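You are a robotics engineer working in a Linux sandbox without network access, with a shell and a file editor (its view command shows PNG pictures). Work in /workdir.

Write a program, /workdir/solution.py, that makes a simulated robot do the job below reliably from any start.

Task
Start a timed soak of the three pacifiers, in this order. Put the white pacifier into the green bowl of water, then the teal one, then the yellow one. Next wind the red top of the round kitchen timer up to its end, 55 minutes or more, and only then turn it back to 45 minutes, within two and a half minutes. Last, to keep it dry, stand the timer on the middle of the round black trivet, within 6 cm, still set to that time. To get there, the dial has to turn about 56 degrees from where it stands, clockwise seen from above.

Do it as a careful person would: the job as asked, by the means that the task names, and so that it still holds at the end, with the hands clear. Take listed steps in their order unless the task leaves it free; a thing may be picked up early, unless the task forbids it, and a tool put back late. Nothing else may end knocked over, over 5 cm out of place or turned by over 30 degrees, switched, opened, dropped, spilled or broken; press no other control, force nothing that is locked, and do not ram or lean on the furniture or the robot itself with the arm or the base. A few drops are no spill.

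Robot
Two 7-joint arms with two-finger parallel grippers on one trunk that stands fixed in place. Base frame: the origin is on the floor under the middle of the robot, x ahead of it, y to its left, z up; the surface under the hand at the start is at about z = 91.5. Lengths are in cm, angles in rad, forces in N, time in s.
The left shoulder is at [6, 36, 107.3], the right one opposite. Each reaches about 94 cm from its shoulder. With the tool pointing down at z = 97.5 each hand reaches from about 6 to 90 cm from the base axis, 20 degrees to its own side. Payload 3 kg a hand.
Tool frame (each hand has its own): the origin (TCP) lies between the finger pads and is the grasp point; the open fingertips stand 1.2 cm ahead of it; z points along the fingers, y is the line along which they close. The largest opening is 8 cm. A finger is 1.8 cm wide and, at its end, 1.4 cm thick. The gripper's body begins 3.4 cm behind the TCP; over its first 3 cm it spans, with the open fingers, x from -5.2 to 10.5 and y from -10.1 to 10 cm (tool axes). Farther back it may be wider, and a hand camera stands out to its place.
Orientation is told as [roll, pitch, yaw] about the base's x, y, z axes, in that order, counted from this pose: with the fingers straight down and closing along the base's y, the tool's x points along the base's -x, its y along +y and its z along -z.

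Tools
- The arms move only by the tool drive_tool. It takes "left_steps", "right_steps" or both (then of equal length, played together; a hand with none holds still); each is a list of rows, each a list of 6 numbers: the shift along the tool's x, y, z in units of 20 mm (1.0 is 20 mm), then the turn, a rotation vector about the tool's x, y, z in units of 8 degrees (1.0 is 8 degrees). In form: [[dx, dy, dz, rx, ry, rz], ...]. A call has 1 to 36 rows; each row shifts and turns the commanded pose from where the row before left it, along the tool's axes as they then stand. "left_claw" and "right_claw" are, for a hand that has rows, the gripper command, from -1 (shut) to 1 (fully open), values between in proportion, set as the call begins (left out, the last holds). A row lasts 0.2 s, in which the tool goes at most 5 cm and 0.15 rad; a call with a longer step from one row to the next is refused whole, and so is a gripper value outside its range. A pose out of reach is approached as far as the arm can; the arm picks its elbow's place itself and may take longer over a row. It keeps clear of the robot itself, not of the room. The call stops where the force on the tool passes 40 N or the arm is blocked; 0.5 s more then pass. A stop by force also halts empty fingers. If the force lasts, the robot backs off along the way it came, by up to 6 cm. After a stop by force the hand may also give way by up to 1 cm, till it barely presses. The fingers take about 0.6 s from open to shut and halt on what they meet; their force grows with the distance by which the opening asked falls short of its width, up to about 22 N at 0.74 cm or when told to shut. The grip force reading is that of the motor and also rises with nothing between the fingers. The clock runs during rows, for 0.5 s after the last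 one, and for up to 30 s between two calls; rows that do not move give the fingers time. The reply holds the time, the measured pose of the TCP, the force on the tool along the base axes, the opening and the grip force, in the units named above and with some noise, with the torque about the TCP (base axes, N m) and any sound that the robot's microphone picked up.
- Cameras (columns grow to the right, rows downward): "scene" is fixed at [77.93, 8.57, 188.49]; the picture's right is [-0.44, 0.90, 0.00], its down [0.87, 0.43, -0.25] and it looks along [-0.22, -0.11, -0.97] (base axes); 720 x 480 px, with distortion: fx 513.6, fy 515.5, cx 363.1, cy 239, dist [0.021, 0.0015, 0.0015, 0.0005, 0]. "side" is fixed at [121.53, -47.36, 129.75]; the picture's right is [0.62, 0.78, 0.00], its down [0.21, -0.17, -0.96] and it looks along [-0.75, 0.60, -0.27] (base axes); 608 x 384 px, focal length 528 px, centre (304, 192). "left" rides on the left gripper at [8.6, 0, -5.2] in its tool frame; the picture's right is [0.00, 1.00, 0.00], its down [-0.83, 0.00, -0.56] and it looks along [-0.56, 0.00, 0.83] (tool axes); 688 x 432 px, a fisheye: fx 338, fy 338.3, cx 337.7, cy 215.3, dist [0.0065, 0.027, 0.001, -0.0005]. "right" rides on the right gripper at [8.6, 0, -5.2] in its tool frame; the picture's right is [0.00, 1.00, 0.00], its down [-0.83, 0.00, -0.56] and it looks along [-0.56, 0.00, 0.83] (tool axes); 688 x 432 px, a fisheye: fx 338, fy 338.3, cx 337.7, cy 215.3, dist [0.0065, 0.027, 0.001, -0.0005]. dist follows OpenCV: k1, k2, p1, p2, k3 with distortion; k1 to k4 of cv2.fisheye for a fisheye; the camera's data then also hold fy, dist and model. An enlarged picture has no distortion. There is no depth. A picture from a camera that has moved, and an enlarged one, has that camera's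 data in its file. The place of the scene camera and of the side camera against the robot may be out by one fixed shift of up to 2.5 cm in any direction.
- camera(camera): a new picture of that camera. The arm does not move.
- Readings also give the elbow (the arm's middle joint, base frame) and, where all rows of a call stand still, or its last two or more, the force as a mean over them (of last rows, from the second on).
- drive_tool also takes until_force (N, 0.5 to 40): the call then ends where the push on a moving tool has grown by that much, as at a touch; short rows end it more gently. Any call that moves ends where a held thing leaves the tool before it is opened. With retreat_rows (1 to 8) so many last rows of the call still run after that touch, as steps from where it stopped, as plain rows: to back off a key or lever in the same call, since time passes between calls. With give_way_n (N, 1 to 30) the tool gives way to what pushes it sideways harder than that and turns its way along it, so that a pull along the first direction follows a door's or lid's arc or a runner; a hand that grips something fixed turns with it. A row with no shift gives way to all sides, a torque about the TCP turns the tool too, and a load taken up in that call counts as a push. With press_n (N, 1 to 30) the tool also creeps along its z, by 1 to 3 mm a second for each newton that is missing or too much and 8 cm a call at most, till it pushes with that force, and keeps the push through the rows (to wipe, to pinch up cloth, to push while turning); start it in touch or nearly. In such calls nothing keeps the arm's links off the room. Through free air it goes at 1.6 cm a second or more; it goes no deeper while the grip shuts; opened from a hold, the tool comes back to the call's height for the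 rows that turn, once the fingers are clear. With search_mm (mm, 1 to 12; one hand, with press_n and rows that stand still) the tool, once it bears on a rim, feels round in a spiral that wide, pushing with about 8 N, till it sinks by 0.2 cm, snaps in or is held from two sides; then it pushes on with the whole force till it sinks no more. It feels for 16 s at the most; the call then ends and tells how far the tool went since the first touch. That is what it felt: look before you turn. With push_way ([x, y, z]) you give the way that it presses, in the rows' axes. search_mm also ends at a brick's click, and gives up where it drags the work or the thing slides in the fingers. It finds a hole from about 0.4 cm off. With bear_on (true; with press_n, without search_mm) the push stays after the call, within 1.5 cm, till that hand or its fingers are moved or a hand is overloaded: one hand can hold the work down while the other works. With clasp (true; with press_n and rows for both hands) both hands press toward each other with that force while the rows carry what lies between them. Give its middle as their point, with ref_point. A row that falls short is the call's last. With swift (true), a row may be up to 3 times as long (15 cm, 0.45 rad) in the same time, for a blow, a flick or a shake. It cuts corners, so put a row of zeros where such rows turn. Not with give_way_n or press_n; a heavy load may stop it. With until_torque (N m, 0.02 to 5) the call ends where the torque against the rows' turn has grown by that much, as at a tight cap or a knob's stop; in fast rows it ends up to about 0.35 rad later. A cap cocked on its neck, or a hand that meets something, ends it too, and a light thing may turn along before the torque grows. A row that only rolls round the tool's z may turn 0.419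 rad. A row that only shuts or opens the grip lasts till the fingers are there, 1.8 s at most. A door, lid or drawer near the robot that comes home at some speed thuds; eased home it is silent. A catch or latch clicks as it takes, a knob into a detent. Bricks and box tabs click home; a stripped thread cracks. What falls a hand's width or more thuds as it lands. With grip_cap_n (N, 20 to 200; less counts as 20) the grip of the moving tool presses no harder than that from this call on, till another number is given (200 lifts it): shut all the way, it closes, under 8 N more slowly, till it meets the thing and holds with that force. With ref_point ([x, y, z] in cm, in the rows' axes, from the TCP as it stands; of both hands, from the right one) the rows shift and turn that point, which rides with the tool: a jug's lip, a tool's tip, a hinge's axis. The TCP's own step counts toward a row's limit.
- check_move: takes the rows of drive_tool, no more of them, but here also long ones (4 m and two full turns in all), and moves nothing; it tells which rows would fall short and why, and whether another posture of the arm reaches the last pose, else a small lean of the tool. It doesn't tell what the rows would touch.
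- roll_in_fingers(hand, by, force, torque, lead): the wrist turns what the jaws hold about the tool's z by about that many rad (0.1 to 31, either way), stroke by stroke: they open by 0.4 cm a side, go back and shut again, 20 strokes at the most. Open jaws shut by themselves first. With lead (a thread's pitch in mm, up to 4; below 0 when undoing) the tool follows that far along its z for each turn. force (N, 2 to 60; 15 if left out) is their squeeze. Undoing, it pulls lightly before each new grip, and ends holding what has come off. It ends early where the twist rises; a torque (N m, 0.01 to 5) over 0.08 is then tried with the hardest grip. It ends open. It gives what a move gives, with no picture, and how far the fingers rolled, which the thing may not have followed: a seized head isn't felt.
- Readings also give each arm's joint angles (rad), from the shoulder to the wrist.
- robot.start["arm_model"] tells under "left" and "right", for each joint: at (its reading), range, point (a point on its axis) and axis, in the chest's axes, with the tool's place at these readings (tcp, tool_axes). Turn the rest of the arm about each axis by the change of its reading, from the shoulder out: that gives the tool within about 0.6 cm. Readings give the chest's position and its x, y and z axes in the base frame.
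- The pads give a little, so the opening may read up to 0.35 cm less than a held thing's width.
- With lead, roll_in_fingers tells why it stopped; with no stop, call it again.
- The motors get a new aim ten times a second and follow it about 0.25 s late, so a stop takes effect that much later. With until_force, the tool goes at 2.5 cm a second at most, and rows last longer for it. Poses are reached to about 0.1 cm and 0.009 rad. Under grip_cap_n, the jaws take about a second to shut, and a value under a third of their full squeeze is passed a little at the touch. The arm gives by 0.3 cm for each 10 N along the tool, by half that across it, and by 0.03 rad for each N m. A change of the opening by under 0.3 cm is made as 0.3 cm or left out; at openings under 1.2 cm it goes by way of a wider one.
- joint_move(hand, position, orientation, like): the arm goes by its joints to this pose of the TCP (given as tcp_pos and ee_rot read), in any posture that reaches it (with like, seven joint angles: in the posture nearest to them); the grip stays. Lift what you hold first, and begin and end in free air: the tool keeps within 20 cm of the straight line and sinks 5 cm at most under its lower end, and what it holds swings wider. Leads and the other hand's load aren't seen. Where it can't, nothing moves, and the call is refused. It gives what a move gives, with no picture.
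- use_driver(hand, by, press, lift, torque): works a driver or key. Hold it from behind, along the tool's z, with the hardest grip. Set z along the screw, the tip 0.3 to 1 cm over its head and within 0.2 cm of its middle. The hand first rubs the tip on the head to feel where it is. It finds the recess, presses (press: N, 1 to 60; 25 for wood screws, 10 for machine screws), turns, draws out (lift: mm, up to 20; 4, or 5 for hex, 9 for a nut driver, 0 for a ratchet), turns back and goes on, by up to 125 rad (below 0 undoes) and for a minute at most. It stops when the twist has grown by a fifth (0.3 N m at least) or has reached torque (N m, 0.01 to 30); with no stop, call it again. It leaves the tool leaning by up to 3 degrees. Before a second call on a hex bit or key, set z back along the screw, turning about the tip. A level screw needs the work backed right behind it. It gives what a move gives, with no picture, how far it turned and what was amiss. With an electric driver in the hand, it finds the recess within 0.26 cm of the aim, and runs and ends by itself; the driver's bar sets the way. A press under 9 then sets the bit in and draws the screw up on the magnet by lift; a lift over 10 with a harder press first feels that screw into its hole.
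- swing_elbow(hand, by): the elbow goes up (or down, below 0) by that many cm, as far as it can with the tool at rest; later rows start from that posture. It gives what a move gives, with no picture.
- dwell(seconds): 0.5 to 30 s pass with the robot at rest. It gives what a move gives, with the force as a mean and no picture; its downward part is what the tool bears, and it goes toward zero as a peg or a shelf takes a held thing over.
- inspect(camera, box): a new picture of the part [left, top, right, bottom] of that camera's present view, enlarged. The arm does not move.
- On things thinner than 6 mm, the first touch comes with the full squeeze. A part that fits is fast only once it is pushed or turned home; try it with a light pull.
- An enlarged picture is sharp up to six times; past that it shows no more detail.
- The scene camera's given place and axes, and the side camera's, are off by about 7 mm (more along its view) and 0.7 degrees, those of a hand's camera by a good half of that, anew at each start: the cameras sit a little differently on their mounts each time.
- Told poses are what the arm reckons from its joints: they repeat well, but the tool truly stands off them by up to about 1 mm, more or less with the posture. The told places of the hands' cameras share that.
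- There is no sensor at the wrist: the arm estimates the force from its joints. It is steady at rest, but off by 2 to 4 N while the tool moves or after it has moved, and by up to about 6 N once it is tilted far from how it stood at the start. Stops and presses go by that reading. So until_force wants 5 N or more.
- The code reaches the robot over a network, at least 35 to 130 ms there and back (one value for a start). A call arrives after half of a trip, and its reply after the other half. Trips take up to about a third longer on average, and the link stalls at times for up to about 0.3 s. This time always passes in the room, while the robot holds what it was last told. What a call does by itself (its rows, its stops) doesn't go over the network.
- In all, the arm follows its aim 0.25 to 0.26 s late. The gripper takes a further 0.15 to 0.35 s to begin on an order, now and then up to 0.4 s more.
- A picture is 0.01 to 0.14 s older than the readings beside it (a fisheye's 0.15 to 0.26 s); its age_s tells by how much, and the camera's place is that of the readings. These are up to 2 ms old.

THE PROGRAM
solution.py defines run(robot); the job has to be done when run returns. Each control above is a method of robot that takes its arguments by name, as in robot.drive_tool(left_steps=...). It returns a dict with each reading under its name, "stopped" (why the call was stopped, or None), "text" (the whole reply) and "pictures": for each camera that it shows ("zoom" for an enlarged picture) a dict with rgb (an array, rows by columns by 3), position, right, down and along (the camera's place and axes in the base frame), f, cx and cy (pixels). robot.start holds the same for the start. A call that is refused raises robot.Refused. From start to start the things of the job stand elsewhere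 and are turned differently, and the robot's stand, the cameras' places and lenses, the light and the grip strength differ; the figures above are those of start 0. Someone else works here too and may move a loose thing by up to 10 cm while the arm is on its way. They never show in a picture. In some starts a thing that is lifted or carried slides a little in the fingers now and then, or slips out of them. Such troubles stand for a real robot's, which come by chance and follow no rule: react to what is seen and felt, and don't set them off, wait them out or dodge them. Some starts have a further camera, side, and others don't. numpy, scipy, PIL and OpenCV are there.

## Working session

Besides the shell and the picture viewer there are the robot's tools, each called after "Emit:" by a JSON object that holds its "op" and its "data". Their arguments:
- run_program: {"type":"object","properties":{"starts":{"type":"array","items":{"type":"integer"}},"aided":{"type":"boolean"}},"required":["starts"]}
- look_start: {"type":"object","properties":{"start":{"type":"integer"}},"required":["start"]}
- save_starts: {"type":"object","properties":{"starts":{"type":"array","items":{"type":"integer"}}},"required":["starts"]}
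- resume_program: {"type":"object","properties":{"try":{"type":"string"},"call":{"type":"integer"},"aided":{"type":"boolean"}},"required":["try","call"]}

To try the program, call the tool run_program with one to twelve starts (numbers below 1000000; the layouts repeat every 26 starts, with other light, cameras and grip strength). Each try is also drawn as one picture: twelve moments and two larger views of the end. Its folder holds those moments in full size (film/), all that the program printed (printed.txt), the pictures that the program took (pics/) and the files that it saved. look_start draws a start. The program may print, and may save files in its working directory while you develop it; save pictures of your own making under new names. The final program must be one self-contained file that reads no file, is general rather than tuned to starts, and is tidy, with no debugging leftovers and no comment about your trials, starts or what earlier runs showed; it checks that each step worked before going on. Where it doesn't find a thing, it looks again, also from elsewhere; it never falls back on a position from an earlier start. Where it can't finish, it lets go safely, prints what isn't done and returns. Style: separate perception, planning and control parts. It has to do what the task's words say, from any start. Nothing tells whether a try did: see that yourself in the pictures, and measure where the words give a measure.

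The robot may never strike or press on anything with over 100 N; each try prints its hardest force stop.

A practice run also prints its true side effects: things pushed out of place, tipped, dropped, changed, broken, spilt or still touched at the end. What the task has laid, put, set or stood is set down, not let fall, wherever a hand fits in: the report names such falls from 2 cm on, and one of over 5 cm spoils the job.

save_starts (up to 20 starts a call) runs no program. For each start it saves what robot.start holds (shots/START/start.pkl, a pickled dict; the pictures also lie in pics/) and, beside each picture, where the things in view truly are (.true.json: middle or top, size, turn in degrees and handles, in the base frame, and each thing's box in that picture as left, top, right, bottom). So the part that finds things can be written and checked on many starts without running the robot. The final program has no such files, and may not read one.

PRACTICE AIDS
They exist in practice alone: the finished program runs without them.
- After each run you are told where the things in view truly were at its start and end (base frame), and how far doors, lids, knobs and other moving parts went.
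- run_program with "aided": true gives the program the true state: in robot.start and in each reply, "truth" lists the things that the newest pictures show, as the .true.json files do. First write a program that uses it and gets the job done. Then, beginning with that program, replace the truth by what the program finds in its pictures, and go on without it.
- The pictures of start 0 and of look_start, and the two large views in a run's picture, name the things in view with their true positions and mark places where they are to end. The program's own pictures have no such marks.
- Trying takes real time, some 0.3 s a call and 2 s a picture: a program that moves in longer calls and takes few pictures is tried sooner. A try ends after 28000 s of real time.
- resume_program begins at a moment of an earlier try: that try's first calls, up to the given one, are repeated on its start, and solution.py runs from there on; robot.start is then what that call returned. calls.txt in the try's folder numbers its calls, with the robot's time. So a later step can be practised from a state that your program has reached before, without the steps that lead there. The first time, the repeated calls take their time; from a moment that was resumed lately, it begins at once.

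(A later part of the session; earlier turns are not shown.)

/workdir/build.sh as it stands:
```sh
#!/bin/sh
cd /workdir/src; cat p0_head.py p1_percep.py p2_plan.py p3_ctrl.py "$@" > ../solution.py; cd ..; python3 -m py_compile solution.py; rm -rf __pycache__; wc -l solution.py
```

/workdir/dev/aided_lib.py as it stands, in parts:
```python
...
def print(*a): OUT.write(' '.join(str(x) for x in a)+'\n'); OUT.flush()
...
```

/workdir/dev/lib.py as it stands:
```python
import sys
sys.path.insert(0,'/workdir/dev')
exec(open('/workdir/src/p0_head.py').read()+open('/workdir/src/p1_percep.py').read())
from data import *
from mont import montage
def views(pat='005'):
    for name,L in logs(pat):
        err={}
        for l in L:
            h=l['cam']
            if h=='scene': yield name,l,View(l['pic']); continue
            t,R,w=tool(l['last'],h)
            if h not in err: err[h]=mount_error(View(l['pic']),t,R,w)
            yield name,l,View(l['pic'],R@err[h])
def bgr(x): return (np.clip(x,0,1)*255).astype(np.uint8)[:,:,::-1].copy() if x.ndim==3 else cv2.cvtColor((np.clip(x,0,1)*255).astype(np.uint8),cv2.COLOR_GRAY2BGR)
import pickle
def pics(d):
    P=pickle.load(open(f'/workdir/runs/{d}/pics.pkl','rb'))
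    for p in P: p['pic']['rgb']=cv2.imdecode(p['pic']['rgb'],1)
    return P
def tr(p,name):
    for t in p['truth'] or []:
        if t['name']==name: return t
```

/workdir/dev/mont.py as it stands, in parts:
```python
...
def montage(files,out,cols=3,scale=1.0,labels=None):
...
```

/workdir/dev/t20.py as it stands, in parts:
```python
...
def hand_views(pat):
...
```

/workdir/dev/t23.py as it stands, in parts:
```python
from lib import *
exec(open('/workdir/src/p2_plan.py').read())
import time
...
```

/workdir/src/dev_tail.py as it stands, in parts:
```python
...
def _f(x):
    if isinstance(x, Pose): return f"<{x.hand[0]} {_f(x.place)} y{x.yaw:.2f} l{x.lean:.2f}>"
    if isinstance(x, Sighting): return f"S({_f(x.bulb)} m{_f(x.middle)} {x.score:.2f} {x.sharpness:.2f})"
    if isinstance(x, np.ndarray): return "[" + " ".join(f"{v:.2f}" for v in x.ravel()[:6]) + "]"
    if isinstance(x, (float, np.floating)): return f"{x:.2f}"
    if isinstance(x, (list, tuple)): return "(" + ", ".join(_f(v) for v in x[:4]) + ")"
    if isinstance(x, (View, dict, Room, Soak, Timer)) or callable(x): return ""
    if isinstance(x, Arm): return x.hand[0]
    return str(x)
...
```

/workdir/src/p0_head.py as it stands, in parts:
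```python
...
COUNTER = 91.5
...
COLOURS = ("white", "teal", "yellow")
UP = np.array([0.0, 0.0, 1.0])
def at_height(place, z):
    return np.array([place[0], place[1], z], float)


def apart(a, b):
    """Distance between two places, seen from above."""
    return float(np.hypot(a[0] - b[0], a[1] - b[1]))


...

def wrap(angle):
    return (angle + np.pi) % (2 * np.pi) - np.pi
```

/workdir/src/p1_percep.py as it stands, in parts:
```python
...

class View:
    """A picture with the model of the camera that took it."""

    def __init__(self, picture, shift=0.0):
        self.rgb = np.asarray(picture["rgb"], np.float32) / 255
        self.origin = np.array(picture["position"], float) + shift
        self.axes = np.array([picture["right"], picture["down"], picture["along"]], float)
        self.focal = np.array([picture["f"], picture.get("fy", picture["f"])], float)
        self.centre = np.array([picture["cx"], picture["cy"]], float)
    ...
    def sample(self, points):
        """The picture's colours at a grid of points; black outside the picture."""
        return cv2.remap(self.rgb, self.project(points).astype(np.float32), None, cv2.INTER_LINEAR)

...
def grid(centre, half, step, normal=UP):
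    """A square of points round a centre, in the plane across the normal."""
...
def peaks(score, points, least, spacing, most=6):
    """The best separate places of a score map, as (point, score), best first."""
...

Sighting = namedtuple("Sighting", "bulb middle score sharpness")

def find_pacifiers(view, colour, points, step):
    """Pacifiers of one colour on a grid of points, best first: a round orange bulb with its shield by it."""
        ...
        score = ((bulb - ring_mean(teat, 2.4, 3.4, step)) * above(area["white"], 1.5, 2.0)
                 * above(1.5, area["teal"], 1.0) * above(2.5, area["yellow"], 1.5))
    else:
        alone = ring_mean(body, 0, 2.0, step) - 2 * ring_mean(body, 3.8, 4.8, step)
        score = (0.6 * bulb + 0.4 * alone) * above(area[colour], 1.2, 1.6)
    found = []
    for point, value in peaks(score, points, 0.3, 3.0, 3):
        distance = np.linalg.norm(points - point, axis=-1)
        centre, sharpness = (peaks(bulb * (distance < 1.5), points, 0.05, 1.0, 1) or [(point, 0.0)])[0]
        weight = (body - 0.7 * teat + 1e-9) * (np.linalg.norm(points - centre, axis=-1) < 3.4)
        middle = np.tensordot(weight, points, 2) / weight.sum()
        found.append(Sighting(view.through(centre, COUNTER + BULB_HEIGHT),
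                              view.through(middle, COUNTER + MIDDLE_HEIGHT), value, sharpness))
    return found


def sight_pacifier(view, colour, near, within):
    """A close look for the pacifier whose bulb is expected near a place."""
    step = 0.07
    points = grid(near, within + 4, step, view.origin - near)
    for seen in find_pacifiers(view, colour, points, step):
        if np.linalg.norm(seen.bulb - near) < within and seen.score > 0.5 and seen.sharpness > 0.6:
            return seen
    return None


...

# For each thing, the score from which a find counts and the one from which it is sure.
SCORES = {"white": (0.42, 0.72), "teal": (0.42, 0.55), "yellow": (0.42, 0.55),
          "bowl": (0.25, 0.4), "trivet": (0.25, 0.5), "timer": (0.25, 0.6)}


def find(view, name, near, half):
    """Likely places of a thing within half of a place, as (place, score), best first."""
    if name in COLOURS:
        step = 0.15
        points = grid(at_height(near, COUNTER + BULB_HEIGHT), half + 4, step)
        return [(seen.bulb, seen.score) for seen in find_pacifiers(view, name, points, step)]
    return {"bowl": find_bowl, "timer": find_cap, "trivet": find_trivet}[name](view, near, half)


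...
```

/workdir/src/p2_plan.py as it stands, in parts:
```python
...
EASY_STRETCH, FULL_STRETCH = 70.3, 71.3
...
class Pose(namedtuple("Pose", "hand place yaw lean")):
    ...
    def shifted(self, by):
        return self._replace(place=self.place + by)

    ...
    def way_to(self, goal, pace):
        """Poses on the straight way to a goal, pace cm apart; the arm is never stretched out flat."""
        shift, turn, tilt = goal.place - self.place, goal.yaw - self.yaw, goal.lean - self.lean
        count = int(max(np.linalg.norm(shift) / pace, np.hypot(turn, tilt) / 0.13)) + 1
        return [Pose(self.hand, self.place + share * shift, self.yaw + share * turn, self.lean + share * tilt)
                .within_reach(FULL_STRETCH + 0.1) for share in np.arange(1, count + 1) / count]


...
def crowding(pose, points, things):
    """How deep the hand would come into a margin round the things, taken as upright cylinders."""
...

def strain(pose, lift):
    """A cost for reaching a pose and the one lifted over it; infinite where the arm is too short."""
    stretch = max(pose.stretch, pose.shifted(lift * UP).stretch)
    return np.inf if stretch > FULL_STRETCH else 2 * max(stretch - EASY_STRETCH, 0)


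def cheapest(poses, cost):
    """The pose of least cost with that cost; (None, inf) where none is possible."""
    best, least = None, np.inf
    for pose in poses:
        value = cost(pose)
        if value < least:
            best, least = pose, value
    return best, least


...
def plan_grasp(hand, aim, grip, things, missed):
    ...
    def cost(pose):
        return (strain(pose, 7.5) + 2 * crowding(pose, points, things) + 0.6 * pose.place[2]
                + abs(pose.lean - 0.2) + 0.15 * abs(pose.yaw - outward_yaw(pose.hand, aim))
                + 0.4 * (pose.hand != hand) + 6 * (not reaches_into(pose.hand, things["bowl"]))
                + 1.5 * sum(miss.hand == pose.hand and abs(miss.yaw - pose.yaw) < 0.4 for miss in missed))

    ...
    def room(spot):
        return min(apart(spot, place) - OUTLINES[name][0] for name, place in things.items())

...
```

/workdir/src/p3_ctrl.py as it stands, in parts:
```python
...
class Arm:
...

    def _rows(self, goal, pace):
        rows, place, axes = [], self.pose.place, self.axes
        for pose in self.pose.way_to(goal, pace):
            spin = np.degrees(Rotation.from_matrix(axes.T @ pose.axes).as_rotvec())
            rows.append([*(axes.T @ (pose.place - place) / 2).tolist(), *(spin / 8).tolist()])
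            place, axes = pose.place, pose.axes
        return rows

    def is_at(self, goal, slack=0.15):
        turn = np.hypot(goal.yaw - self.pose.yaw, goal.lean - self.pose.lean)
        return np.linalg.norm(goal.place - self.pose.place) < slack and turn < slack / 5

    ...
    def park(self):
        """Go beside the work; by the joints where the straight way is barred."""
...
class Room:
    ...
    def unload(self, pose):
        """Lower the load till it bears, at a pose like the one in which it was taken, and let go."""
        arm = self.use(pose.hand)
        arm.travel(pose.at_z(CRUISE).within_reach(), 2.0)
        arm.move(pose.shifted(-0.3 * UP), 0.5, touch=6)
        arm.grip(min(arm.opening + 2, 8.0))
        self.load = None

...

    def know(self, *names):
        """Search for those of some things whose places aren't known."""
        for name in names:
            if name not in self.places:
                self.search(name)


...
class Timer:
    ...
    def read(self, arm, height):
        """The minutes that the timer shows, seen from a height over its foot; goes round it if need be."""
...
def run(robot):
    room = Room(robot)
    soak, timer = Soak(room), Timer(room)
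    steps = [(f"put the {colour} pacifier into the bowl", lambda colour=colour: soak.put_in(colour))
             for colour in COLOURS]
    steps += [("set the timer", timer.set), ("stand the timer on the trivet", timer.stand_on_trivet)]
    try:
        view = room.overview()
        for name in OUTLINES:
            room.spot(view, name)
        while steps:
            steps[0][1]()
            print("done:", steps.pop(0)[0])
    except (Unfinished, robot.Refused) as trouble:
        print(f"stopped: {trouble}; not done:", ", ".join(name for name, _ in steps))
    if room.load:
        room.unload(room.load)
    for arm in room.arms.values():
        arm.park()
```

View /workdir/dev/m1.png

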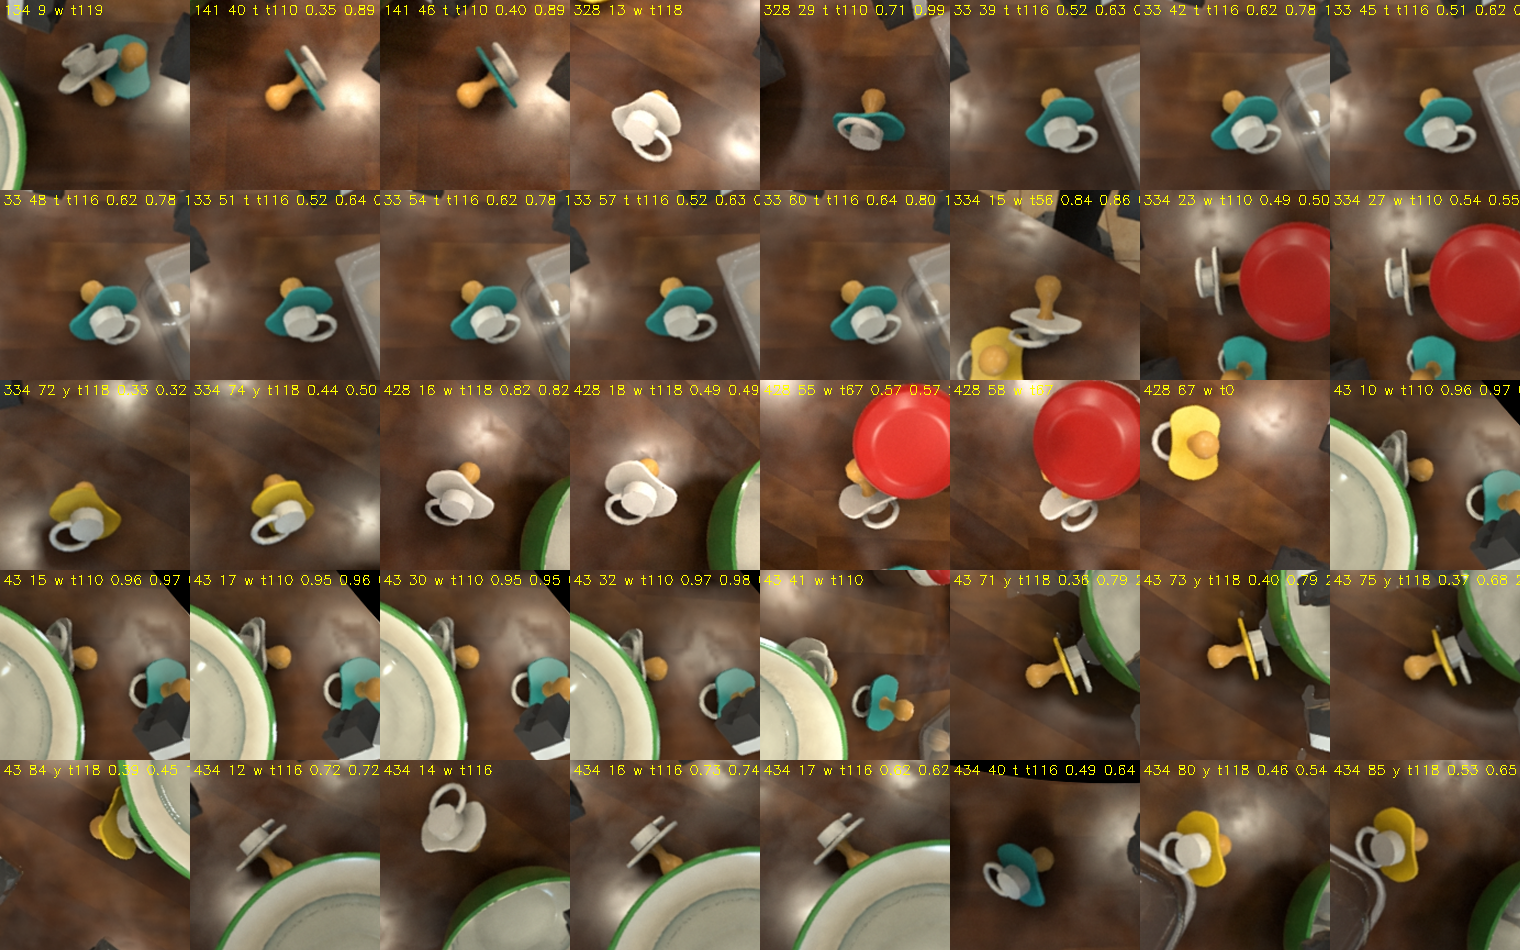

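```bash
cd /workdir/dev && cat > t28.py <<'E'
from t20 import *
import collections
# false close sightings: looks at places with no pacifier near
rng=np.random.default_rng(0); N=collections.defaultdict(list); n=0
for pat in ('009','010','013','014'):
  for d,i,p,v,t,w in hand_views(pat):
    if not 101<t[2]<106 or w<3.5 or (pat in('013','014') and i%4): continue
    n+=1
    qs=[q['centre'] for q in p['truth'] if q['name']=='pacifier']
    for col in COLOURS:
        step=.12
        for s in find_pacifiers(v,col,grid(at_height(t,COUNTER+3.3),22,step),step):
            if all(apart(s.bulb,q)>5 for q in qs):
                near=min(p['truth'],key=lambda x:apart(x['centre'],s.bulb) if 'centre' in x else 99)
                s2=find_pacifiers(v,col,grid(s.bulb,7,.07,v.origin-s.bulb),.07)
                s2=[x for x in s2 if apart(x.bulb,s.bulb)<2]
                if s2: N[col].append((round(s2[0].score,2),round(s2[0].sharpness,2),near['name'],round(apart(near['centre'],s.bulb))))
print(n)
for c in N: print(c,len(N[c]),sorted(N[c],reverse=True)[:14])
E
python3 t28.py
```

```text
102
white 47 [(0.77, 0.8, 'pacifier', 5), (0.74, 0.74, 'pacifier', 11), (0.72, 0.76, 'pacifier', 6), (0.72, 0.73, 'pacifier', 11), (0.71, 0.75, 'dial', 20), (0.68, 0.76, 'dial', 7), (0.66, 0.73, 'walnut', 3), (0.65, 0.72, 'dial', 7), (0.64, 0.65, 'cereal bowl', 10), (0.62, 0.68, 'pacifier', 7), (0.61, 0.63, 'walnut', 3), (0.61, 0.63, 'pacifier', 12), (0.6, 0.67, 'dial', 11), (0.57, 0.64, 'muffin', 2)]
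yellow 2 [(0.52, 0.57, 'pacifier', 9), (0.43, 0.42, 'dial', 13)]
```

```bash
cd /workdir/dev && python3 - <<'E'
src=open('t28.py').read().replace("if s2: N[col].append(","if s2: I.append((s2[0].score,bgr(v.sample(grid(s.bulb,6,.07,v.origin-s.bulb))),f'{d[1:3]}{d[9:]} {i} {col[0]} {s2[0].score:.2f}')); N[col].append(").replace("rng=np","I=[];rng=np")
exec(src)
I.sort(key=lambda x:-x[0]); montage([x[1] for x in I[:24]],'m1.png',8,1.1,[x[2] for x in I[:24]])
E
```

```text
102
white 47 [(0.77, 0.8, 'pacifier', 5), (0.74, 0.74, 'pacifier', 11), (0.72, 0.76, 'pacifier', 6), (0.72, 0.73, 'pacifier', 11), (0.71, 0.75, 'dial', 20), (0.68, 0.76, 'dial', 7), (0.66, 0.73, 'walnut', 3), (0.65, 0.72, 'dial', 7), (0.64, 0.65, 'cereal bowl', 10), (0.62, 0.68, 'pacifier', 7), (0.61, 0.63, 'walnut', 3), (0.61, 0.63, 'pacifier', 12), (0.6, 0.67, 'dial', 11), (0.57, 0.64, 'muffin', 2)]
yellow 2 [(0.52, 0.57, 'pacifier', 9), (0.43, 0.42, 'dial', 13)]
```

View /workdir/dev/m1.png

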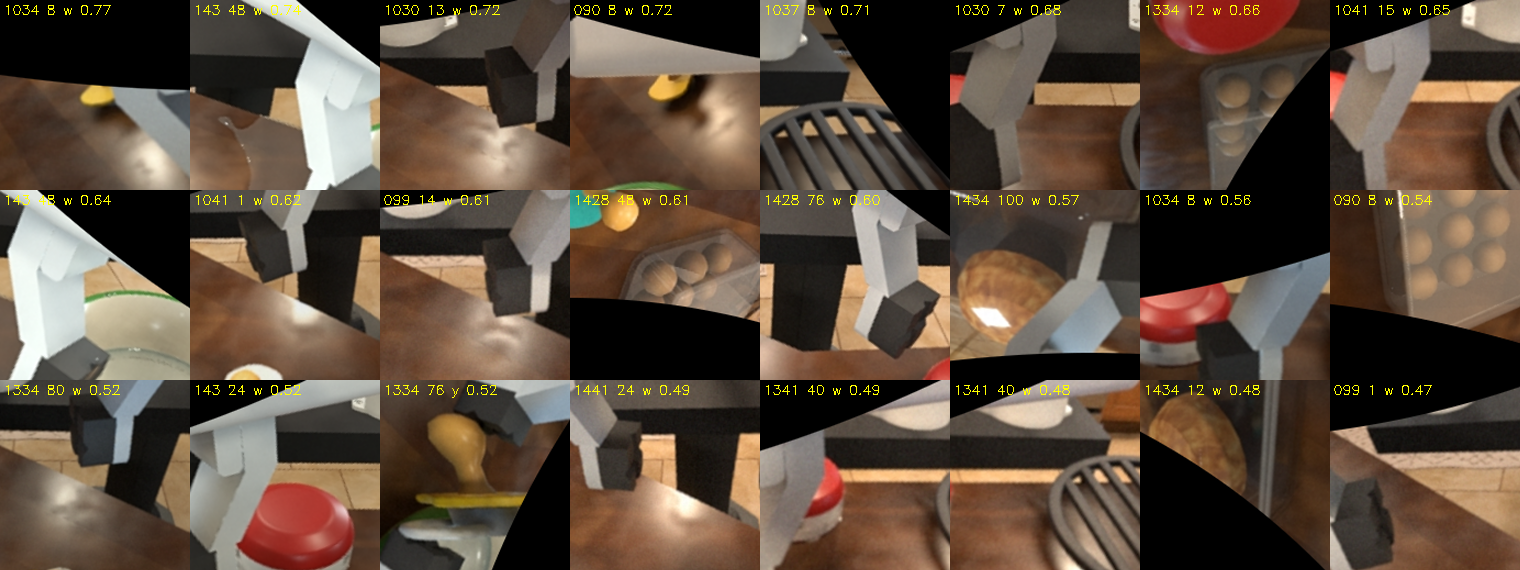

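```bash
cd /workdir && cat > dev/ed.py <<'E'
P0,P1,P2,P3=['/workdir/src/'+n for n in('p0_head.py','p1_percep.py','p2_plan.py','p3_ctrl.py')]
def sub(path, old, new):
    t=open(path).read(); assert t.count(old)==1,(path,old[:50],t.count(old)); open(path,'w').write(t.replace(old,new))
def between(path, a, b, new):
    t=open(path).read(); i=t.index(a); j=t.index(b,i); open(path,'w').write(t[:i]+new+t[j:])
E
cd dev; python3 - <<'E'
from ed import *
sub(P1,'"bulb middle score sharpness"','"bulb middle score"')
sub(P1,"centre, sharpness = (peaks(bulb * (distance < 1.5), points, 0.05, 1.0, 1) or [(point, 0.0)])[0]","centre, _ = (peaks(bulb * (distance < 1.5), points, 0.05, 1.0, 1) or [(point, 0.0)])[0]")
sub(P1,"MIDDLE_HEIGHT), value, sharpness))","MIDDLE_HEIGHT), value))")
sub(P1,"within and seen.score > 0.5 and seen.sharpness > 0.6:","within and seen.score > SCORES[colour][0]:")
between(P1,'# For each thing, the score','def find(view','')
sub(P1,'''class View:''','''# For each thing, the score from which a find counts and the one from which it is sure.
SCORES = {"white": (0.48, 0.72), "teal": (0.32, 0.55), "yellow": (0.32, 0.55),
          "bowl": (0.25, 0.4), "trivet": (0.25, 0.5), "timer": (0.25, 0.6)}


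class View:''')
between(P2,'def strain(','def cheapest','''def strain(pose, lift):
    """A cost for reaching a pose and the one lifted over it; infinite where the arm is too short.

    A lean with a folded arm costs too: it brings tool and forearm into line, where the wrist may flip.
    """
    stretch = max(pose.stretch, pose.shifted(lift * UP).stretch)
    if stretch > FULL_STRETCH:
        return np.inf
    return 2 * max(stretch - EASY_STRETCH, 0) + 6 * max(pose.lean - (stretch - 35) / 50, 0)


''')
sub(P2,'''        return (strain(pose, 7.5) + 2 * crowding(pose, points, things) + 0.6 * pose.place[2]
''','''        depth = crowding(pose, points, things)
        return (strain(pose, 7.5) + (2 * depth if depth < 1.0 else np.inf) + 0.6 * pose.place[2]
''')
between(P3,'    def _rows(','    def is_at','''    def _rows(self, goal, pace):
        rows, place, axes = [], self.pose.place, self.axes
        for pose in self.pose.way_to(goal, pace):
            shift = capped(axes.T @ (pose.place - place), 4.8)
            spin = capped(Rotation.from_matrix(axes.T @ pose.axes).as_rotvec(), 0.145)
            rows.append([*(shift / 2).tolist(), *(np.degrees(spin) / 8).tolist()])
            place, axes = place + axes @ shift, axes @ Rotation.from_rotvec(spin).as_matrix()
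        return rows

''')
sub(P0,'''def wrap(angle):''','''def capped(vector, length):
    return vector * length / max(np.linalg.norm(vector), length)


def wrap(angle):''')
sub(P3,'''    def know(self, *names):''','''    def leave(self):
        """Set down whatever is still held where it was taken, and draw both hands clear."""
        if self.load:
            self.unload(self.load)
        for arm in self.arms.values():
            arm.park()

    def know(self, *names):''')
sub(P3,'''    if room.load:
        room.unload(room.load)
    for arm in room.arms.values():
        arm.park()''','''    try:
        room.leave()
    except robot.Refused as trouble:
        print(f"the hands could not be drawn clear: {trouble}")''')
t=open('/workdir/src/dev_tail.py').read().replace(' {x.sharpness:.2f}',''); open('/workdir/src/dev_tail.py','w').write(t)
E
cd ..; ./build.sh dev_tail.py
```

```text
1266 solution.py
```

Emit:
{"op": "run_program", "data": {"starts": [34,2,4,7,8,10,11,12,14,17], "aided": true}}

```text
start 34: the program ran to its end; ended at 167 s after 126 calls; force stops 0; side effects: none; picture: runs/015_start34/film.png
truly, at the start (base frame, cm): pacifier middle [65.0, -13.4, 93.5], turned 0.0 degrees; cereal bowl middle [87.3, -12.1, 94.3], turned 19.0 degrees; pacifier middle [81.0, 1.6, 93.5], turned 0.0 degrees; pacifier middle [63.0, -23.4, 93.5], turned 0.0 degrees; dial middle [68.0, 2.0, 96.3], turned to 289.2 degrees (shut 0.0, open 355.0); kitchen timer middle [68.0, 2.0, 93.2], turned 0.0 degrees; trivet top [68.0, 21.0, 93.3], turned 0.0 degrees; bottle teat middle [70.5, 37.0, 105.1], turned 0.0 degrees; muffin box lid middle [80.1, -47.0, 98.4], turned to -0.0 degrees (shut 0.0, open 150.0); trivet middle [68.0, 21.0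, 92.4], turned 0.0 degrees; muffin middle [74.0, -48.6, 95.4]; baby bottle middle [70.5, 37.0, 97.6], turned 0.0 degrees; muffin middle [89.8, -39.1, 95.4]; muffin middle [85.6, -46.0, 95.4]; muffin box middle [80.0, -47.0, 93.5], turned 59.0 degrees; muffin middle [69.9, -55.5, 95.4]
truly, at the end (base frame, cm): pacifier middle [86.9, -12.9, 94.6], turned -11.0 degrees; cereal bowl middle [87.3, -12.1, 94.3], turned 19.0 degrees; pacifier middle [88.7, -8.9, 94.6], turned -27.0 degrees; pacifier middle [90.4, -12.3, 94.5], turned 13.0 degrees; dial middle [68.0, 20.9, 98.1], turned to 274.5 degrees (shut 0.0, open 355.0); kitchen timer middle [68.0, 20.9, 95.0], turned 16.0 degrees; trivet top [68.0, 21.0, 93.3], turned 0.0 degrees; bottle teat middle [70.5, 37.0, 105.1], turned 0.0 degrees; paper towel middle [51.2, -54.5, 91.6], its own corners [[39.0, -51.0, 91.5], [53.4, -67.0, 91.5], [63.4, -58.0, 91.7], [49.0, -42.0, 91.5]], 100% lying open; baby bottle middle [70.5, 37.0, 97.6], turned 0.0 degrees; muffin middle [69.9, -55.5, 95.4]; trivet middle [68.0, 21.0, 92.4], turned 0.0 degrees
truly, parts that move: dial turns from 0 (shut) to 355 (open) degrees: 289.2 at the start, 274.5 to 345.4 on the way, 274.5 at the end; muffin box lid turns from 0 (shut) to 150 (open) degrees: -0 at the start, -0 to -0 on the way, -0 at the end
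done: put the white pacifier into the bowl
done: put the teal pacifier into the bowl
done: put the yellow pacifier into the bowl
done: set the timer
done: stand the timer on the trivet

start 2: the program ran to its end; ended at 153 s after 106 calls; force stops 0; side effects: none; picture: runs/015_start2/film.png
truly, at the start (base frame, cm): pacifier middle [60.0, -18.4, 93.5], turned 0.0 degrees; cereal bowl middle [82.2, -15.1, 94.3], turned 3.0 degrees; pacifier middle [76.0, -3.4, 93.5], turned 0.0 degrees; pacifier middle [58.0, -28.4, 93.5], turned 0.0 degrees; dial middle [63.0, -3.0, 96.3], turned to 289.3 degrees (shut 0.0, open 355.0); kitchen timer middle [63.0, -3.0, 93.2], turned 0.0 degrees; trivet top [63.0, 16.0, 93.3], turned 0.0 degrees; bottle teat middle [65.5, 32.0, 105.1], turned 0.0 degrees; trivet middle [63.0, 16.0, 92.4], turned 0.0 degrees; baby bottle middle [65.5, 32.0, 97.6], turned 0.0 degrees
truly, at the end (base frame, cm): pacifier middle [82.3, -12.9, 94.7], turned 1.0 degrees; cereal bowl middle [82.2, -15.1, 94.3], turned 3.0 degrees; pacifier middle [81.0, -15.6, 94.4], turned -34.0 degrees; pacifier middle [83.1, -15.9, 94.5], turned -5.0 degrees; dial middle [63.3, 15.8, 98.1], turned to 272.2 degrees (shut 0.0, open 355.0); kitchen timer middle [63.3, 15.8, 95.0], turned 15.0 degrees; trivet top [63.0, 16.0, 93.3], turned 0.0 degrees; bottle teat middle [65.5, 32.0, 105.1], turned 0.0 degrees; baby bottle middle [65.5, 32.0, 97.6], turned 0.0 degrees; paper towel middle [46.2, -59.5, 91.6], its own corners [[34.0, -56.0, 91.5], [48.4, -72.0, 91.5], [58.4, -63.0, 91.7], [44.0, -47.0, 91.5]], 100% lying open; muffin middle [69.0, -53.6, 95.4]; muffin middle [64.9, -60.5, 95.4]; trivet middle [63.0, 16.0, 92.4],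 turned 0.0 degrees; muffin box lid middle [75.1, -52.0, 98.4], turned to -0.0 degrees (shut 0.0, open 150.0)
truly, parts that move: dial turns from 0 (shut) to 355 (open) degrees: 289.3 at the start, 272.2 to 346.2 on the way, 272.2 at the end; muffin box lid turns from 0 (shut) to 150 (open) degrees: -0 at the start, -0 to -0 on the way, -0 at the end
done: put the white pacifier into the bowl
done: put the teal pacifier into the bowl
done: put the yellow pacifier into the bowl
done: set the timer
done: stand the timer on the trivet

start 4: the program ran to its end; ended at 170 s after 124 calls; force stops 0; side effects: none; picture: runs/015_start4/film.png
truly, at the start (base frame, cm): pacifier middle [60.0, -13.4, 93.5], turned 0.0 degrees; cereal bowl middle [85.9, -13.6, 94.3], turned -7.0 degrees; pacifier middle [76.0, 1.6, 93.5], turned 0.0 degrees; pacifier middle [58.0, -23.4, 93.5], turned 0.0 degrees; dial middle [63.0, 2.0, 96.3], turned to 289.2 degrees (shut 0.0, open 355.0); kitchen timer middle [63.0, 2.0, 93.2], turned 0.0 degrees; trivet top [63.0, 21.0, 93.3], turned 0.0 degrees; bottle teat middle [65.5, 37.0, 105.1], turned 0.0 degrees; trivet middle [63.0, 21.0, 92.4], turned 0.0 degrees; nut tub lid middle [84.5, 17.0, 96.4], turned 20.0 degrees; walnut middle [79.2, 18.5, 93.0], turned -180.0 degrees; baby bottle middle [65.5, 37.0, 97.6], turned 0.0 degrees; walnut middle [80.2, 15.6, 93.0], turned -6.0 degrees; walnut middle [81.4, 12.5, 93.0], turned -9.0 degrees; walnut middle [82.1, 19.5, 93.0], turned 81.0 degrees; walnut middle [83.0, 16.7, 93.0], turned -26.0 degrees
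truly, at the end (base frame, cm): pacifier middle [85.7, -14.7, 94.6], turned -30.0 degrees; cereal bowl middle [85.9, -13.6, 94.3], turned -7.0 degrees; pacifier middle [85.4, -11.6, 94.6], turned -3.0 degrees; pacifier middle [88.7, -12.0, 94.7], turned -15.0 degrees; dial middle [63.1, 20.7, 98.1], turned to 271.6 degrees (shut 0.0, open 355.0); kitchen timer middle [63.1, 20.7, 95.0], turned 14.0 degrees; trivet top [63.0, 21.0, 93.3], turned 0.0 degrees; bottle teat middle [65.5, 37.0, 105.1], turned 0.0 degrees; baby bottle middle [65.5, 37.0, 97.6], turned 0.0 degrees; paper towel middle [46.2, -54.5, 91.6], its own corners [[34.0, -51.0, 91.5], [48.4, -67.0, 91.5], [58.4, -58.0, 91.7], [44.0, -42.0, 91.5]], 100% lying open; muffin middle [64.9, -55.5, 95.4]; muffin middle [69.0, -48.6, 95.4]; trivet middle [63.0, 21.0, 92.4], turned 0.0 degrees; muffin box lid middle [75.1, -47.0, 98.4], turned to -0.0 degrees (shut 0.0, open 150.0)
truly, parts that move: dial turns from 0 (shut) to 355 (open) degrees: 289.2 at the start, 271.6 to 346.1 on the way, 271.6 at the end; muffin box lid turns from 0 (shut) to 150 (open) degrees: -0 at the start, -0 to -0 on the way, -0 at the end
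done: put the white pacifier into the bowl
done: put the teal pacifier into the bowl
done: put the yellow pacifier into the bowl
done: set the timer
done: stand the timer on the trivet

start 7: the program ran to its end; ended at 150 s after 104 calls; force stops 0; side effects: none; picture: runs/015_start7/film.png
truly, at the start (base frame, cm): pacifier middle [65.0, -18.4, 93.5], turned 0.0 degrees; cereal bowl middle [77.9, -20.7, 94.3], turned -95.0 degrees; pacifier middle [81.0, -3.4, 93.5], turned 0.0 degrees; pacifier middle [63.0, -28.4, 93.5], turned 0.0 degrees; dial middle [68.0, -3.0, 96.3], turned to 289.3 degrees (shut 0.0, open 355.0); kitchen timer middle [68.0, -3.0, 93.2], turned 0.0 degrees; trivet top [68.0, 16.0, 93.3], turned 0.0 degrees; bottle teat middle [70.5, 32.0, 105.1], turned 0.0 degrees; trivet middle [68.0, 16.0, 92.4], turned 0.0 degrees; baby bottle middle [70.5, 32.0, 97.6], turned 0.0 degrees; walnut middle [84.2, 13.5, 93.0], turned -180.0 degrees; walnut middle [85.2, 10.6, 93.0], turned -6.0 degrees; nut tub lid middle [89.5, 12.0, 96.4], turned 20.0 degrees; muffin middle [74.0, -53.6, 95.4]; walnut middle [87.1, 14.5, 93.0], turned 81.0 degrees; walnut middle [86.4, 7.5, 93.0], turned -9.0 degrees
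truly, at the end (base frame, cm): pacifier middle [78.4, -18.4, 94.4], turned -23.0 degrees; cereal bowl middle [77.9, -20.7, 94.3], turned -95.0 degrees; pacifier middle [79.3, -23.3, 94.5], turned -17.0 degrees; pacifier middle [75.9, -19.8, 94.7], turned 14.0 degrees; dial middle [68.1, 15.7, 98.1], turned to 271.4 degrees (shut 0.0, open 355.0); kitchen timer middle [68.1, 15.7, 95.0], turned 14.0 degrees; trivet top [68.0, 16.0, 93.3], turned 0.0 degrees; bottle teat middle [70.5, 32.0, 105.1], turned 0.0 degrees; paper towel middle [51.2, -59.5, 91.6], its own corners [[39.0, -56.0, 91.5], [53.4, -72.0, 91.5], [63.4, -63.0, 91.7], [49.0, -47.0, 91.5]], 100% lying open; baby bottle middle [70.5, 32.0, 97.6], turned 0.0 degrees
truly, parts that move: dial turns from 0 (shut) to 355 (open) degrees: 289.3 at the start, 271.4 to 347.9 on the way, 271.4 at the end; muffin box lid turns from 0 (shut) to 150 (open) degrees: -0 at the start, -0 to -0 on the way, -0 at the end
done: put the white pacifier into the bowl
done: put the teal pacifier into the bowl
done: put the yellow pacifier into the bowl
done: set the timer
done: stand the timer on the trivet

start 8: the program ran to its end; ended at 150 s after 111 calls; force stops 0; side effects: none; picture: runs/015_start8/film.png
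truly, at the start (base frame, cm): pacifier middle [65.0, -13.4, 93.5], turned 0.0 degrees; cereal bowl middle [87.3, -12.1, 94.3], turned 19.0 degrees; pacifier middle [81.0, 1.6, 93.5], turned 0.0 degrees; pacifier middle [63.0, -23.4, 93.5], turned 0.0 degrees; dial middle [68.0, 2.0, 96.3], turned to 289.3 degrees (shut 0.0, open 355.0); kitchen timer middle [68.0, 2.0, 93.2], turned 0.0 degrees; trivet top [68.0, 21.0, 93.3], turned 0.0 degrees; bottle teat middle [70.5, 37.0, 105.1], turned 0.0 degrees; trivet middle [68.0, 21.0, 92.4], turned 0.0 degrees; baby bottle middle [70.5, 37.0, 97.6], turned 0.0 degrees; paper towel middle [51.2, -54.5, 91.6], its own corners [[39.0, -51.0, 91.5], [53.4, -67.0, 91.5], [63.4, -58.0, 91.7], [49.0, -42.0, 91.5]], 100% lying open; muffin middle [74.0, -48.6, 95.4]; walnut middle [84.2, 18.5, 93.0], turned -180.0 degrees; muffin middle [69.9, -55.5, 95.4]; walnut middle [85.2, 15.6, 93.0], turned -6.0 degrees; muffin box lid middle [80.1, -47.0, 98.4], turned to -0.0 degrees (shut 0.0, open 150.0)
truly, at the end (base frame, cm): pacifier middle [85.8, -12.4, 94.7], turned 0.0 degrees; cereal bowl middle [87.3, -12.1, 94.3], turned 20.0 degrees; pacifier middle [88.6, -8.9, 94.7], turned -27.0 degrees; pacifier middle [88.7, -13.4, 94.4], turned 6.0 degrees; dial middle [68.0, 21.1, 98.1], turned to 272.4 degrees (shut 0.0, open 355.0); kitchen timer middle [68.0, 21.1, 95.0], turned 13.0 degrees; trivet top [68.0, 21.0, 93.3], turned 0.0 degrees; bottle teat middle [70.5, 37.0, 105.1], turned 0.0 degrees; paper towel middle [51.2, -54.5, 91.6], its own corners [[39.0, -51.0, 91.5], [53.4, -67.0, 91.5], [63.4, -58.0, 91.7], [49.0, -42.0, 91.5]], 100% lying open; baby bottle middle [70.5, 37.0, 97.6], turned 0.0 degrees;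 muffin middle [69.9, -55.5, 95.4]; trivet middle [68.0, 21.0, 92.4], turned 0.0 degrees
truly, parts that move: dial turns from 0 (shut) to 355 (open) degrees: 289.3 at the start, 272.4 to 348.9 on the way, 272.4 at the end; muffin box lid turns from 0 (shut) to 150 (open) degrees: -0 at the start, -0 to -0 on the way, -0 at the end
done: put the white pacifier into the bowl
done: put the teal pacifier into the bowl
done: put the yellow pacifier into the bowl
done: set the timer
done: stand the timer on the trivet

start 10: the program ran to its end; ended at 169 s after 133 calls; force stops 0; side effects: none; picture: runs/015_start10/film.png
truly, at the start (base frame, cm): pacifier middle [65.0, -13.4, 93.5], turned 0.0 degrees; cereal bowl middle [86.3, -14.6, 94.3], turned 102.0 degrees; pacifier middle [81.0, 1.6, 93.5], turned 0.0 degrees; pacifier middle [63.0, -23.4, 93.5], turned 0.0 degrees; dial middle [68.0, 2.0, 96.3], turned to 289.3 degrees (shut 0.0, open 355.0); kitchen timer middle [68.0, 2.0, 93.2], turned 0.0 degrees; trivet top [68.0, 21.0, 93.3], turned 0.0 degrees; bottle teat middle [70.5, 37.0, 105.1], turned 0.0 degrees; baby bottle middle [70.5, 37.0, 97.6], turned 0.0 degrees; trivet middle [68.0, 21.0, 92.4], turned 0.0 degrees; walnut middle [84.2, 18.5, 93.0], turned -180.0 degrees; cookie middle [85.1, 33.8, 94.4], turned 120.0 degrees; cookie middle [85.1, 33.8, 93.4], turned -120.0 degrees; nut tub lid middle [89.5, 17.0, 96.4], turned 20.0 degrees; walnut middle [85.2, 15.6, 93.0], turned -6.0 degrees; cookie middle [85.1, 33.8, 92.4], turned 0.0 degrees
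truly, at the end (base frame, cm): pacifier middle [87.2, -16.2, 94.5], turned -27.0 degrees; cereal bowl middle [86.3, -14.6, 94.3], turned 102.0 degrees; pacifier middle [86.4, -12.5, 94.3], turned -9.0 degrees; pacifier middle [91.3, -15.9, 96.1], turned 28.0 degrees; dial middle [68.0, 20.8, 98.1], turned to 271.7 degrees (shut 0.0, open 355.0); kitchen timer middle [68.0, 20.8, 95.0], turned 15.0 degrees; trivet top [68.0, 21.0, 93.3], turned 0.0 degrees; bottle teat middle [70.5, 37.0, 105.1], turned 0.0 degrees; paper towel middle [51.2, -54.5, 91.6], its own corners [[39.0, -51.0, 91.5], [53.4, -67.0, 91.5], [63.4, -58.0, 91.7], [49.0, -42.0, 91.5]], 100% lying open; baby bottle middle [70.5, 37.0, 97.6], turned 0.0 degrees; muffin middle [69.9, -55.5, 95.4]; trivet middle [68.0, 21.0, 92.4], turned 0.0 degrees
truly, parts that move: dial turns from 0 (shut) to 355 (open) degrees: 289.3 at the start, 271.7 to 348.9 on the way, 271.7 at the end; muffin box lid turns from 0 (shut) to 150 (open) degrees: -0 at the start, -0 to -0 on the way, -0 at the end
done: put the white pacifier into the bowl
done: put the teal pacifier into the bowl
done: put the yellow pacifier into the bowl
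done: set the timer
done: stand the timer on the trivet

start 11: the program ran to its end; ended at 161 s after 122 calls; force stops 0; side effects: none; picture: runs/015_start11/film.png
truly, at the start (base frame, cm): pacifier middle [60.0, -8.4, 93.5], turned 0.0 degrees; cereal bowl middle [86.6, -8.3, 94.3], turned -79.0 degrees; pacifier middle [76.0, 6.6, 93.5], turned 0.0 degrees; pacifier middle [58.0, -18.4, 93.5], turned 0.0 degrees; dial middle [63.0, 7.0, 96.3], turned to 289.3 degrees (shut 0.0, open 355.0); kitchen timer middle [63.0, 7.0, 93.2], turned 0.0 degrees; trivet top [63.0, 26.0, 93.3], turned 0.0 degrees; trivet middle [63.0, 26.0, 92.4], turned 0.0 degrees; bottle teat middle [65.5, 42.0, 105.1], turned 0.0 degrees; muffin box lid middle [75.1, -42.0, 98.4], turned to -0.0 degrees (shut 0.0, open 150.0); muffin middle [69.0, -43.6, 95.4]; baby bottle middle [65.5, 42.0, 97.6], turned 0.0 degrees; muffin middle [64.9, -50.5, 95.4]; muffin box middle [75.0, -42.0, 93.5], turned 59.0 degrees; muffin middle [80.6, -41.0, 95.4]; muffin middle [84.8, -34.1, 95.4]
truly, at the end (base frame, cm): pacifier middle [87.0, -9.5, 94.5], turned -21.0 degrees; cereal bowl middle [86.6, -8.3, 94.3], turned -79.0 degrees; pacifier middle [84.8, -6.2, 94.5], turned -22.0 degrees; pacifier middle [88.7, -5.9, 94.5], turned 24.0 degrees; dial middle [62.9, 25.9, 98.1], turned to 272.0 degrees (shut 0.0, open 355.0); kitchen timer middle [62.9, 25.9, 95.0], turned 16.0 degrees; trivet top [63.0, 26.0, 93.3], turned 0.0 degrees; bottle teat middle [65.5, 42.0, 105.1], turned 0.0 degrees; paper towel middle [46.2, -49.5, 91.6], its own corners [[34.0, -46.0, 91.5], [48.4, -62.0, 91.5], [58.4, -53.0, 91.7], [44.0, -37.0, 91.5]], 100% lying open; baby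 bottle middle [65.5, 42.0, 97.6], turned 0.0 degrees; muffin middle [64.9, -50.5, 95.4]; trivet middle [63.0, 26.0, 92.4], turned 0.0 degrees; muffin middle [69.0, -43.6, 95.4]; muffin box lid middle [75.1, -42.0, 98.4], turned to -0.0 degrees (shut 0.0, open 150.0)
truly, parts that move: dial turns from 0 (shut) to 355 (open) degrees: 289.3 at the start, 272 to 347.4 on the way, 272 at the end; muffin box lid turns from 0 (shut) to 150 (open) degrees: -0 at the start, -0 to -0 on the way, -0 at the end
done: put the white pacifier into the bowl
done: put the teal pacifier into the bowl
done: put the yellow pacifier into the bowl
done: set the timer
done: stand the timer on the trivet

start 12: the program ran to its end; ended at 154 s after 120 calls; force stops 0; side effects: none; picture: runs/015_start12/film.png
truly, at the start (base frame, cm): pacifier middle [70.0, -18.4, 93.5], turned 0.0 degrees; cereal bowl middle [83.0, -20.6, 94.3], turned -95.0 degrees; pacifier middle [86.0, -3.4, 93.5], turned 0.0 degrees; pacifier middle [68.0, -28.4, 93.5], turned 0.0 degrees; dial middle [73.0, -3.0, 96.3], turned to 289.3 degrees (shut 0.0, open 355.0); kitchen timer middle [73.0, -3.0, 93.2], turned 0.0 degrees; trivet top [73.0, 16.0, 93.3], turned 0.0 degrees; bottle teat middle [75.5, 32.0, 105.1], turned 0.0 degrees; trivet middle [73.0, 16.0, 92.4], turned 0.0 degrees; muffin middle [79.0, -53.6, 95.4]; paper towel middle [56.2, -59.5, 91.6], its own corners [[44.0, -56.0, 91.5], [58.4, -72.0, 91.5], [68.4, -63.0, 91.7], [54.0, -47.0, 91.5]], 100% lying open; baby bottle middle [75.5, 32.0, 97.6], turned 0.0 degrees; muffin box lid middle [85.1, -52.0, 98.4], turned to -0.0 degrees (shut 0.0, open 150.0); muffin middle [74.9, -60.5, 95.4]; muffin box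 middle [85.0, -52.0, 93.5], turned 59.0 degrees; muffin middle [86.4, -58.0, 95.4]
truly, at the end (base frame, cm): pacifier middle [84.5, -18.3, 94.7], turned -6.0 degrees; cereal bowl middle [83.0, -20.6, 94.3], turned -95.0 degrees; pacifier middle [82.8, -20.7, 94.5], turned -9.0 degrees; pacifier middle [80.2, -18.8, 94.5], turned 3.0 degrees; dial middle [73.0, 16.0, 98.1], turned to 273.4 degrees (shut 0.0, open 355.0); kitchen timer middle [73.0, 16.0, 95.0], turned 12.0 degrees; trivet top [73.0, 16.0, 93.3], turned 0.0 degrees; bottle teat middle [75.5, 32.0, 105.1], turned 0.0 degrees; paper towel middle [56.2, -59.5, 91.6], its own corners [[44.0, -56.0, 91.5], [58.4, -72.0, 91.5], [68.4, -63.0, 91.7], [54.0, -47.0, 91.5]], 100% lying open; baby bottle middle [75.5, 32.0, 97.6], turned 0.0 degrees
truly, parts that move: dial turns from 0 (shut) to 355 (open) degrees: 289.3 at the start, 273.4 to 345.6 on the way, 273.4 at the end; muffin box lid turns from 0 (shut) to 150 (open) degrees: -0 at the start, -0 to -0 on the way, -0 at the end
done: put the white pacifier into the bowl
done: put the teal pacifier into the bowl
done: put the yellow pacifier into the bowl
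done: set the timer
done: stand the timer on the trivet

start 14: the program ran to its end; ended at 147 s after 105 calls; force stops 0; side effects: none; picture: runs/015_start14/film.png
truly, at the start (base frame, cm): pacifier middle [60.0, -13.4, 93.5], turned 0.0 degrees; cereal bowl middle [83.4, -16.1, 94.3], turned -67.0 degrees; pacifier middle [76.0, 1.6, 93.5], turned 0.0 degrees; pacifier middle [58.0, -23.4, 93.5], turned 0.0 degrees; dial middle [63.0, 2.0, 96.3], turned to 289.3 degrees (shut 0.0, open 355.0); kitchen timer middle [63.0, 2.0, 93.2], turned 0.0 degrees; trivet top [63.0, 21.0, 93.3], turned 0.0 degrees; bottle teat middle [65.5, 37.0, 105.1], turned 0.0 degrees; muffin middle [69.0, -48.6, 95.4]; muffin box lid middle [75.1, -47.0, 98.4], turned to -0.0 degrees (shut 0.0, open 150.0); trivet middle [63.0, 21.0, 92.4], turned 0.0 degrees; paper towel middle [46.2, -54.5, 91.6], its own corners [[34.0, -51.0, 91.5], [48.4, -67.0, 91.5], [58.4, -58.0, 91.7], [44.0, -42.0, 91.5]], 100% lying open; muffin middle [64.9, -55.5, 95.4]; baby bottle middle [65.5, 37.0, 97.6], turned 0.0 degrees; muffin box middle [75.0, -47.0, 93.5], turned 59.0 degrees; muffin middle [80.6, -46.0, 95.4]
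truly, at the end (base frame, cm): pacifier middle [83.6, -13.9, 94.4], turned -9.0 degrees; cereal bowl middle [83.4, -16.1, 94.3], turned -67.0 degrees; pacifier middle [85.7, -18.0, 94.5], turned -46.0 degrees; pacifier middle [81.0, -16.4, 94.7], turned 4.0 degrees; dial middle [63.0, 20.8, 98.1], turned to 272.4 degrees (shut 0.0, open 355.0); kitchen timer middle [63.0, 20.8, 95.0], turned 15.0 degrees; trivet top [63.0, 21.0, 93.3], turned 0.0 degrees; bottle teat middle [65.5, 37.0, 105.1], turned 0.0 degrees; baby bottle middle [65.5, 37.0, 97.6], turned 0.0 degrees; paper towel middle [46.2, -54.5, 91.6], its own corners [[34.0, -51.0, 91.5], [48.4, -67.0, 91.5], [58.4, -58.0, 91.7], [44.0, -42.0, 91.5]], 100% lying open; muffin middle [64.9, -55.5, 95.4]; muffin middle [69.0, -48.6, 95.4]; trivet middle [63.0, 21.0, 92.4], turned 0.0 degrees; muffin box lid middle [75.1, -47.0, 98.4], turned to -0.0 degrees (shut 0.0, open 150.0)
truly, parts that move: dial turns from 0 (shut) to 355 (open) degrees: 289.3 at the start, 272.4 to 342.1 on the way, 272.4 at the end; muffin box lid turns from 0 (shut) to 150 (open) degrees: -0 at the start, -0 to -0 on the way, -0 at the end
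done: put the white pacifier into the bowl
done: put the teal pacifier into the bowl
done: put the yellow pacifier into the bowl
done: set the timer
done: stand the timer on the trivet

start 17: the program ran to its end; ended at 161 s after 114 calls; force stops 0; side effects: none; picture: runs/015_start17/film.png
truly, at the start (base frame, cm): pacifier middle [70.0, -18.4, 93.5], turned 0.0 degrees; cereal bowl middle [84.8, -21.6, 94.3], turned -107.0 degrees; pacifier middle [86.0, -3.4, 93.5], turned 0.0 degrees; pacifier middle [68.0, -28.4, 93.5], turned 0.0 degrees; dial middle [73.0, -3.0, 96.3], turned to 289.3 degrees (shut 0.0, open 355.0); kitchen timer middle [73.0, -3.0, 93.2], turned 0.0 degrees; trivet top [73.0, 16.0, 93.3], turned 0.0 degrees; bottle teat middle [75.5, 32.0, 105.1], turned 0.0 degrees; trivet middle [73.0, 16.0, 92.4], turned 0.0 degrees; paper towel middle [56.2, -59.5, 91.6], its own corners [[44.0, -56.0, 91.5], [58.4, -72.0, 91.5], [68.4, -63.0, 91.7], [54.0, -47.0, 91.5]], 100% lying open; muffin middle [79.0, -53.6, 95.4]; baby bottle middle [75.5, 32.0, 97.6], turned 0.0 degrees; muffin box lid middle [85.1, -52.0, 98.4], turned to -0.0 degrees (shut 0.0, open 150.0); muffin middle [74.9, -60.5, 95.4]; muffin box middle [85.0, -52.0, 93.5], turned 59.0 degrees
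truly, at the end (base frame, cm): pacifier middle [85.1, -19.7, 94.4], turned -17.0 degrees; cereal bowl middle [84.8, -21.6, 94.3], turned -107.0 degrees; pacifier middle [86.2, -23.8, 94.5], turned -21.0 degrees; pacifier middle [82.4, -20.6, 94.7], turned 11.0 degrees; dial middle [73.0, 15.9, 98.1], turned to 272.9 degrees (shut 0.0, open 355.0); kitchen timer middle [73.0, 15.9, 95.0], turned 12.0 degrees; trivet top [73.0, 16.0, 93.3], turned 0.0 degrees; bottle teat middle [75.5, 32.0, 105.1], turned 0.0 degrees; paper towel middle [56.2, -59.5, 91.6], its own corners [[44.0, -56.0, 91.5], [58.4, -72.0, 91.5], [68.4, -63.0, 91.7], [54.0, -47.0, 91.5]], 100% lying open; baby bottle middle [75.5, 32.0, 97.6], turned 0.0 degrees
truly, parts that move: dial turns from 0 (shut) to 355 (open) degrees: 289.3 at the start, 272.9 to 344.2 on the way, 272.9 at the end; muffin box lid turns from 0 (shut) to 150 (open) degrees: -0 at the start, -0 to -0 on the way, -0 at the end
done: put the white pacifier into the bowl
done: put the teal pacifier into the bowl
done: put the yellow pacifier into the bowl
done: set the timer
done: stand the timer on the trivet
```

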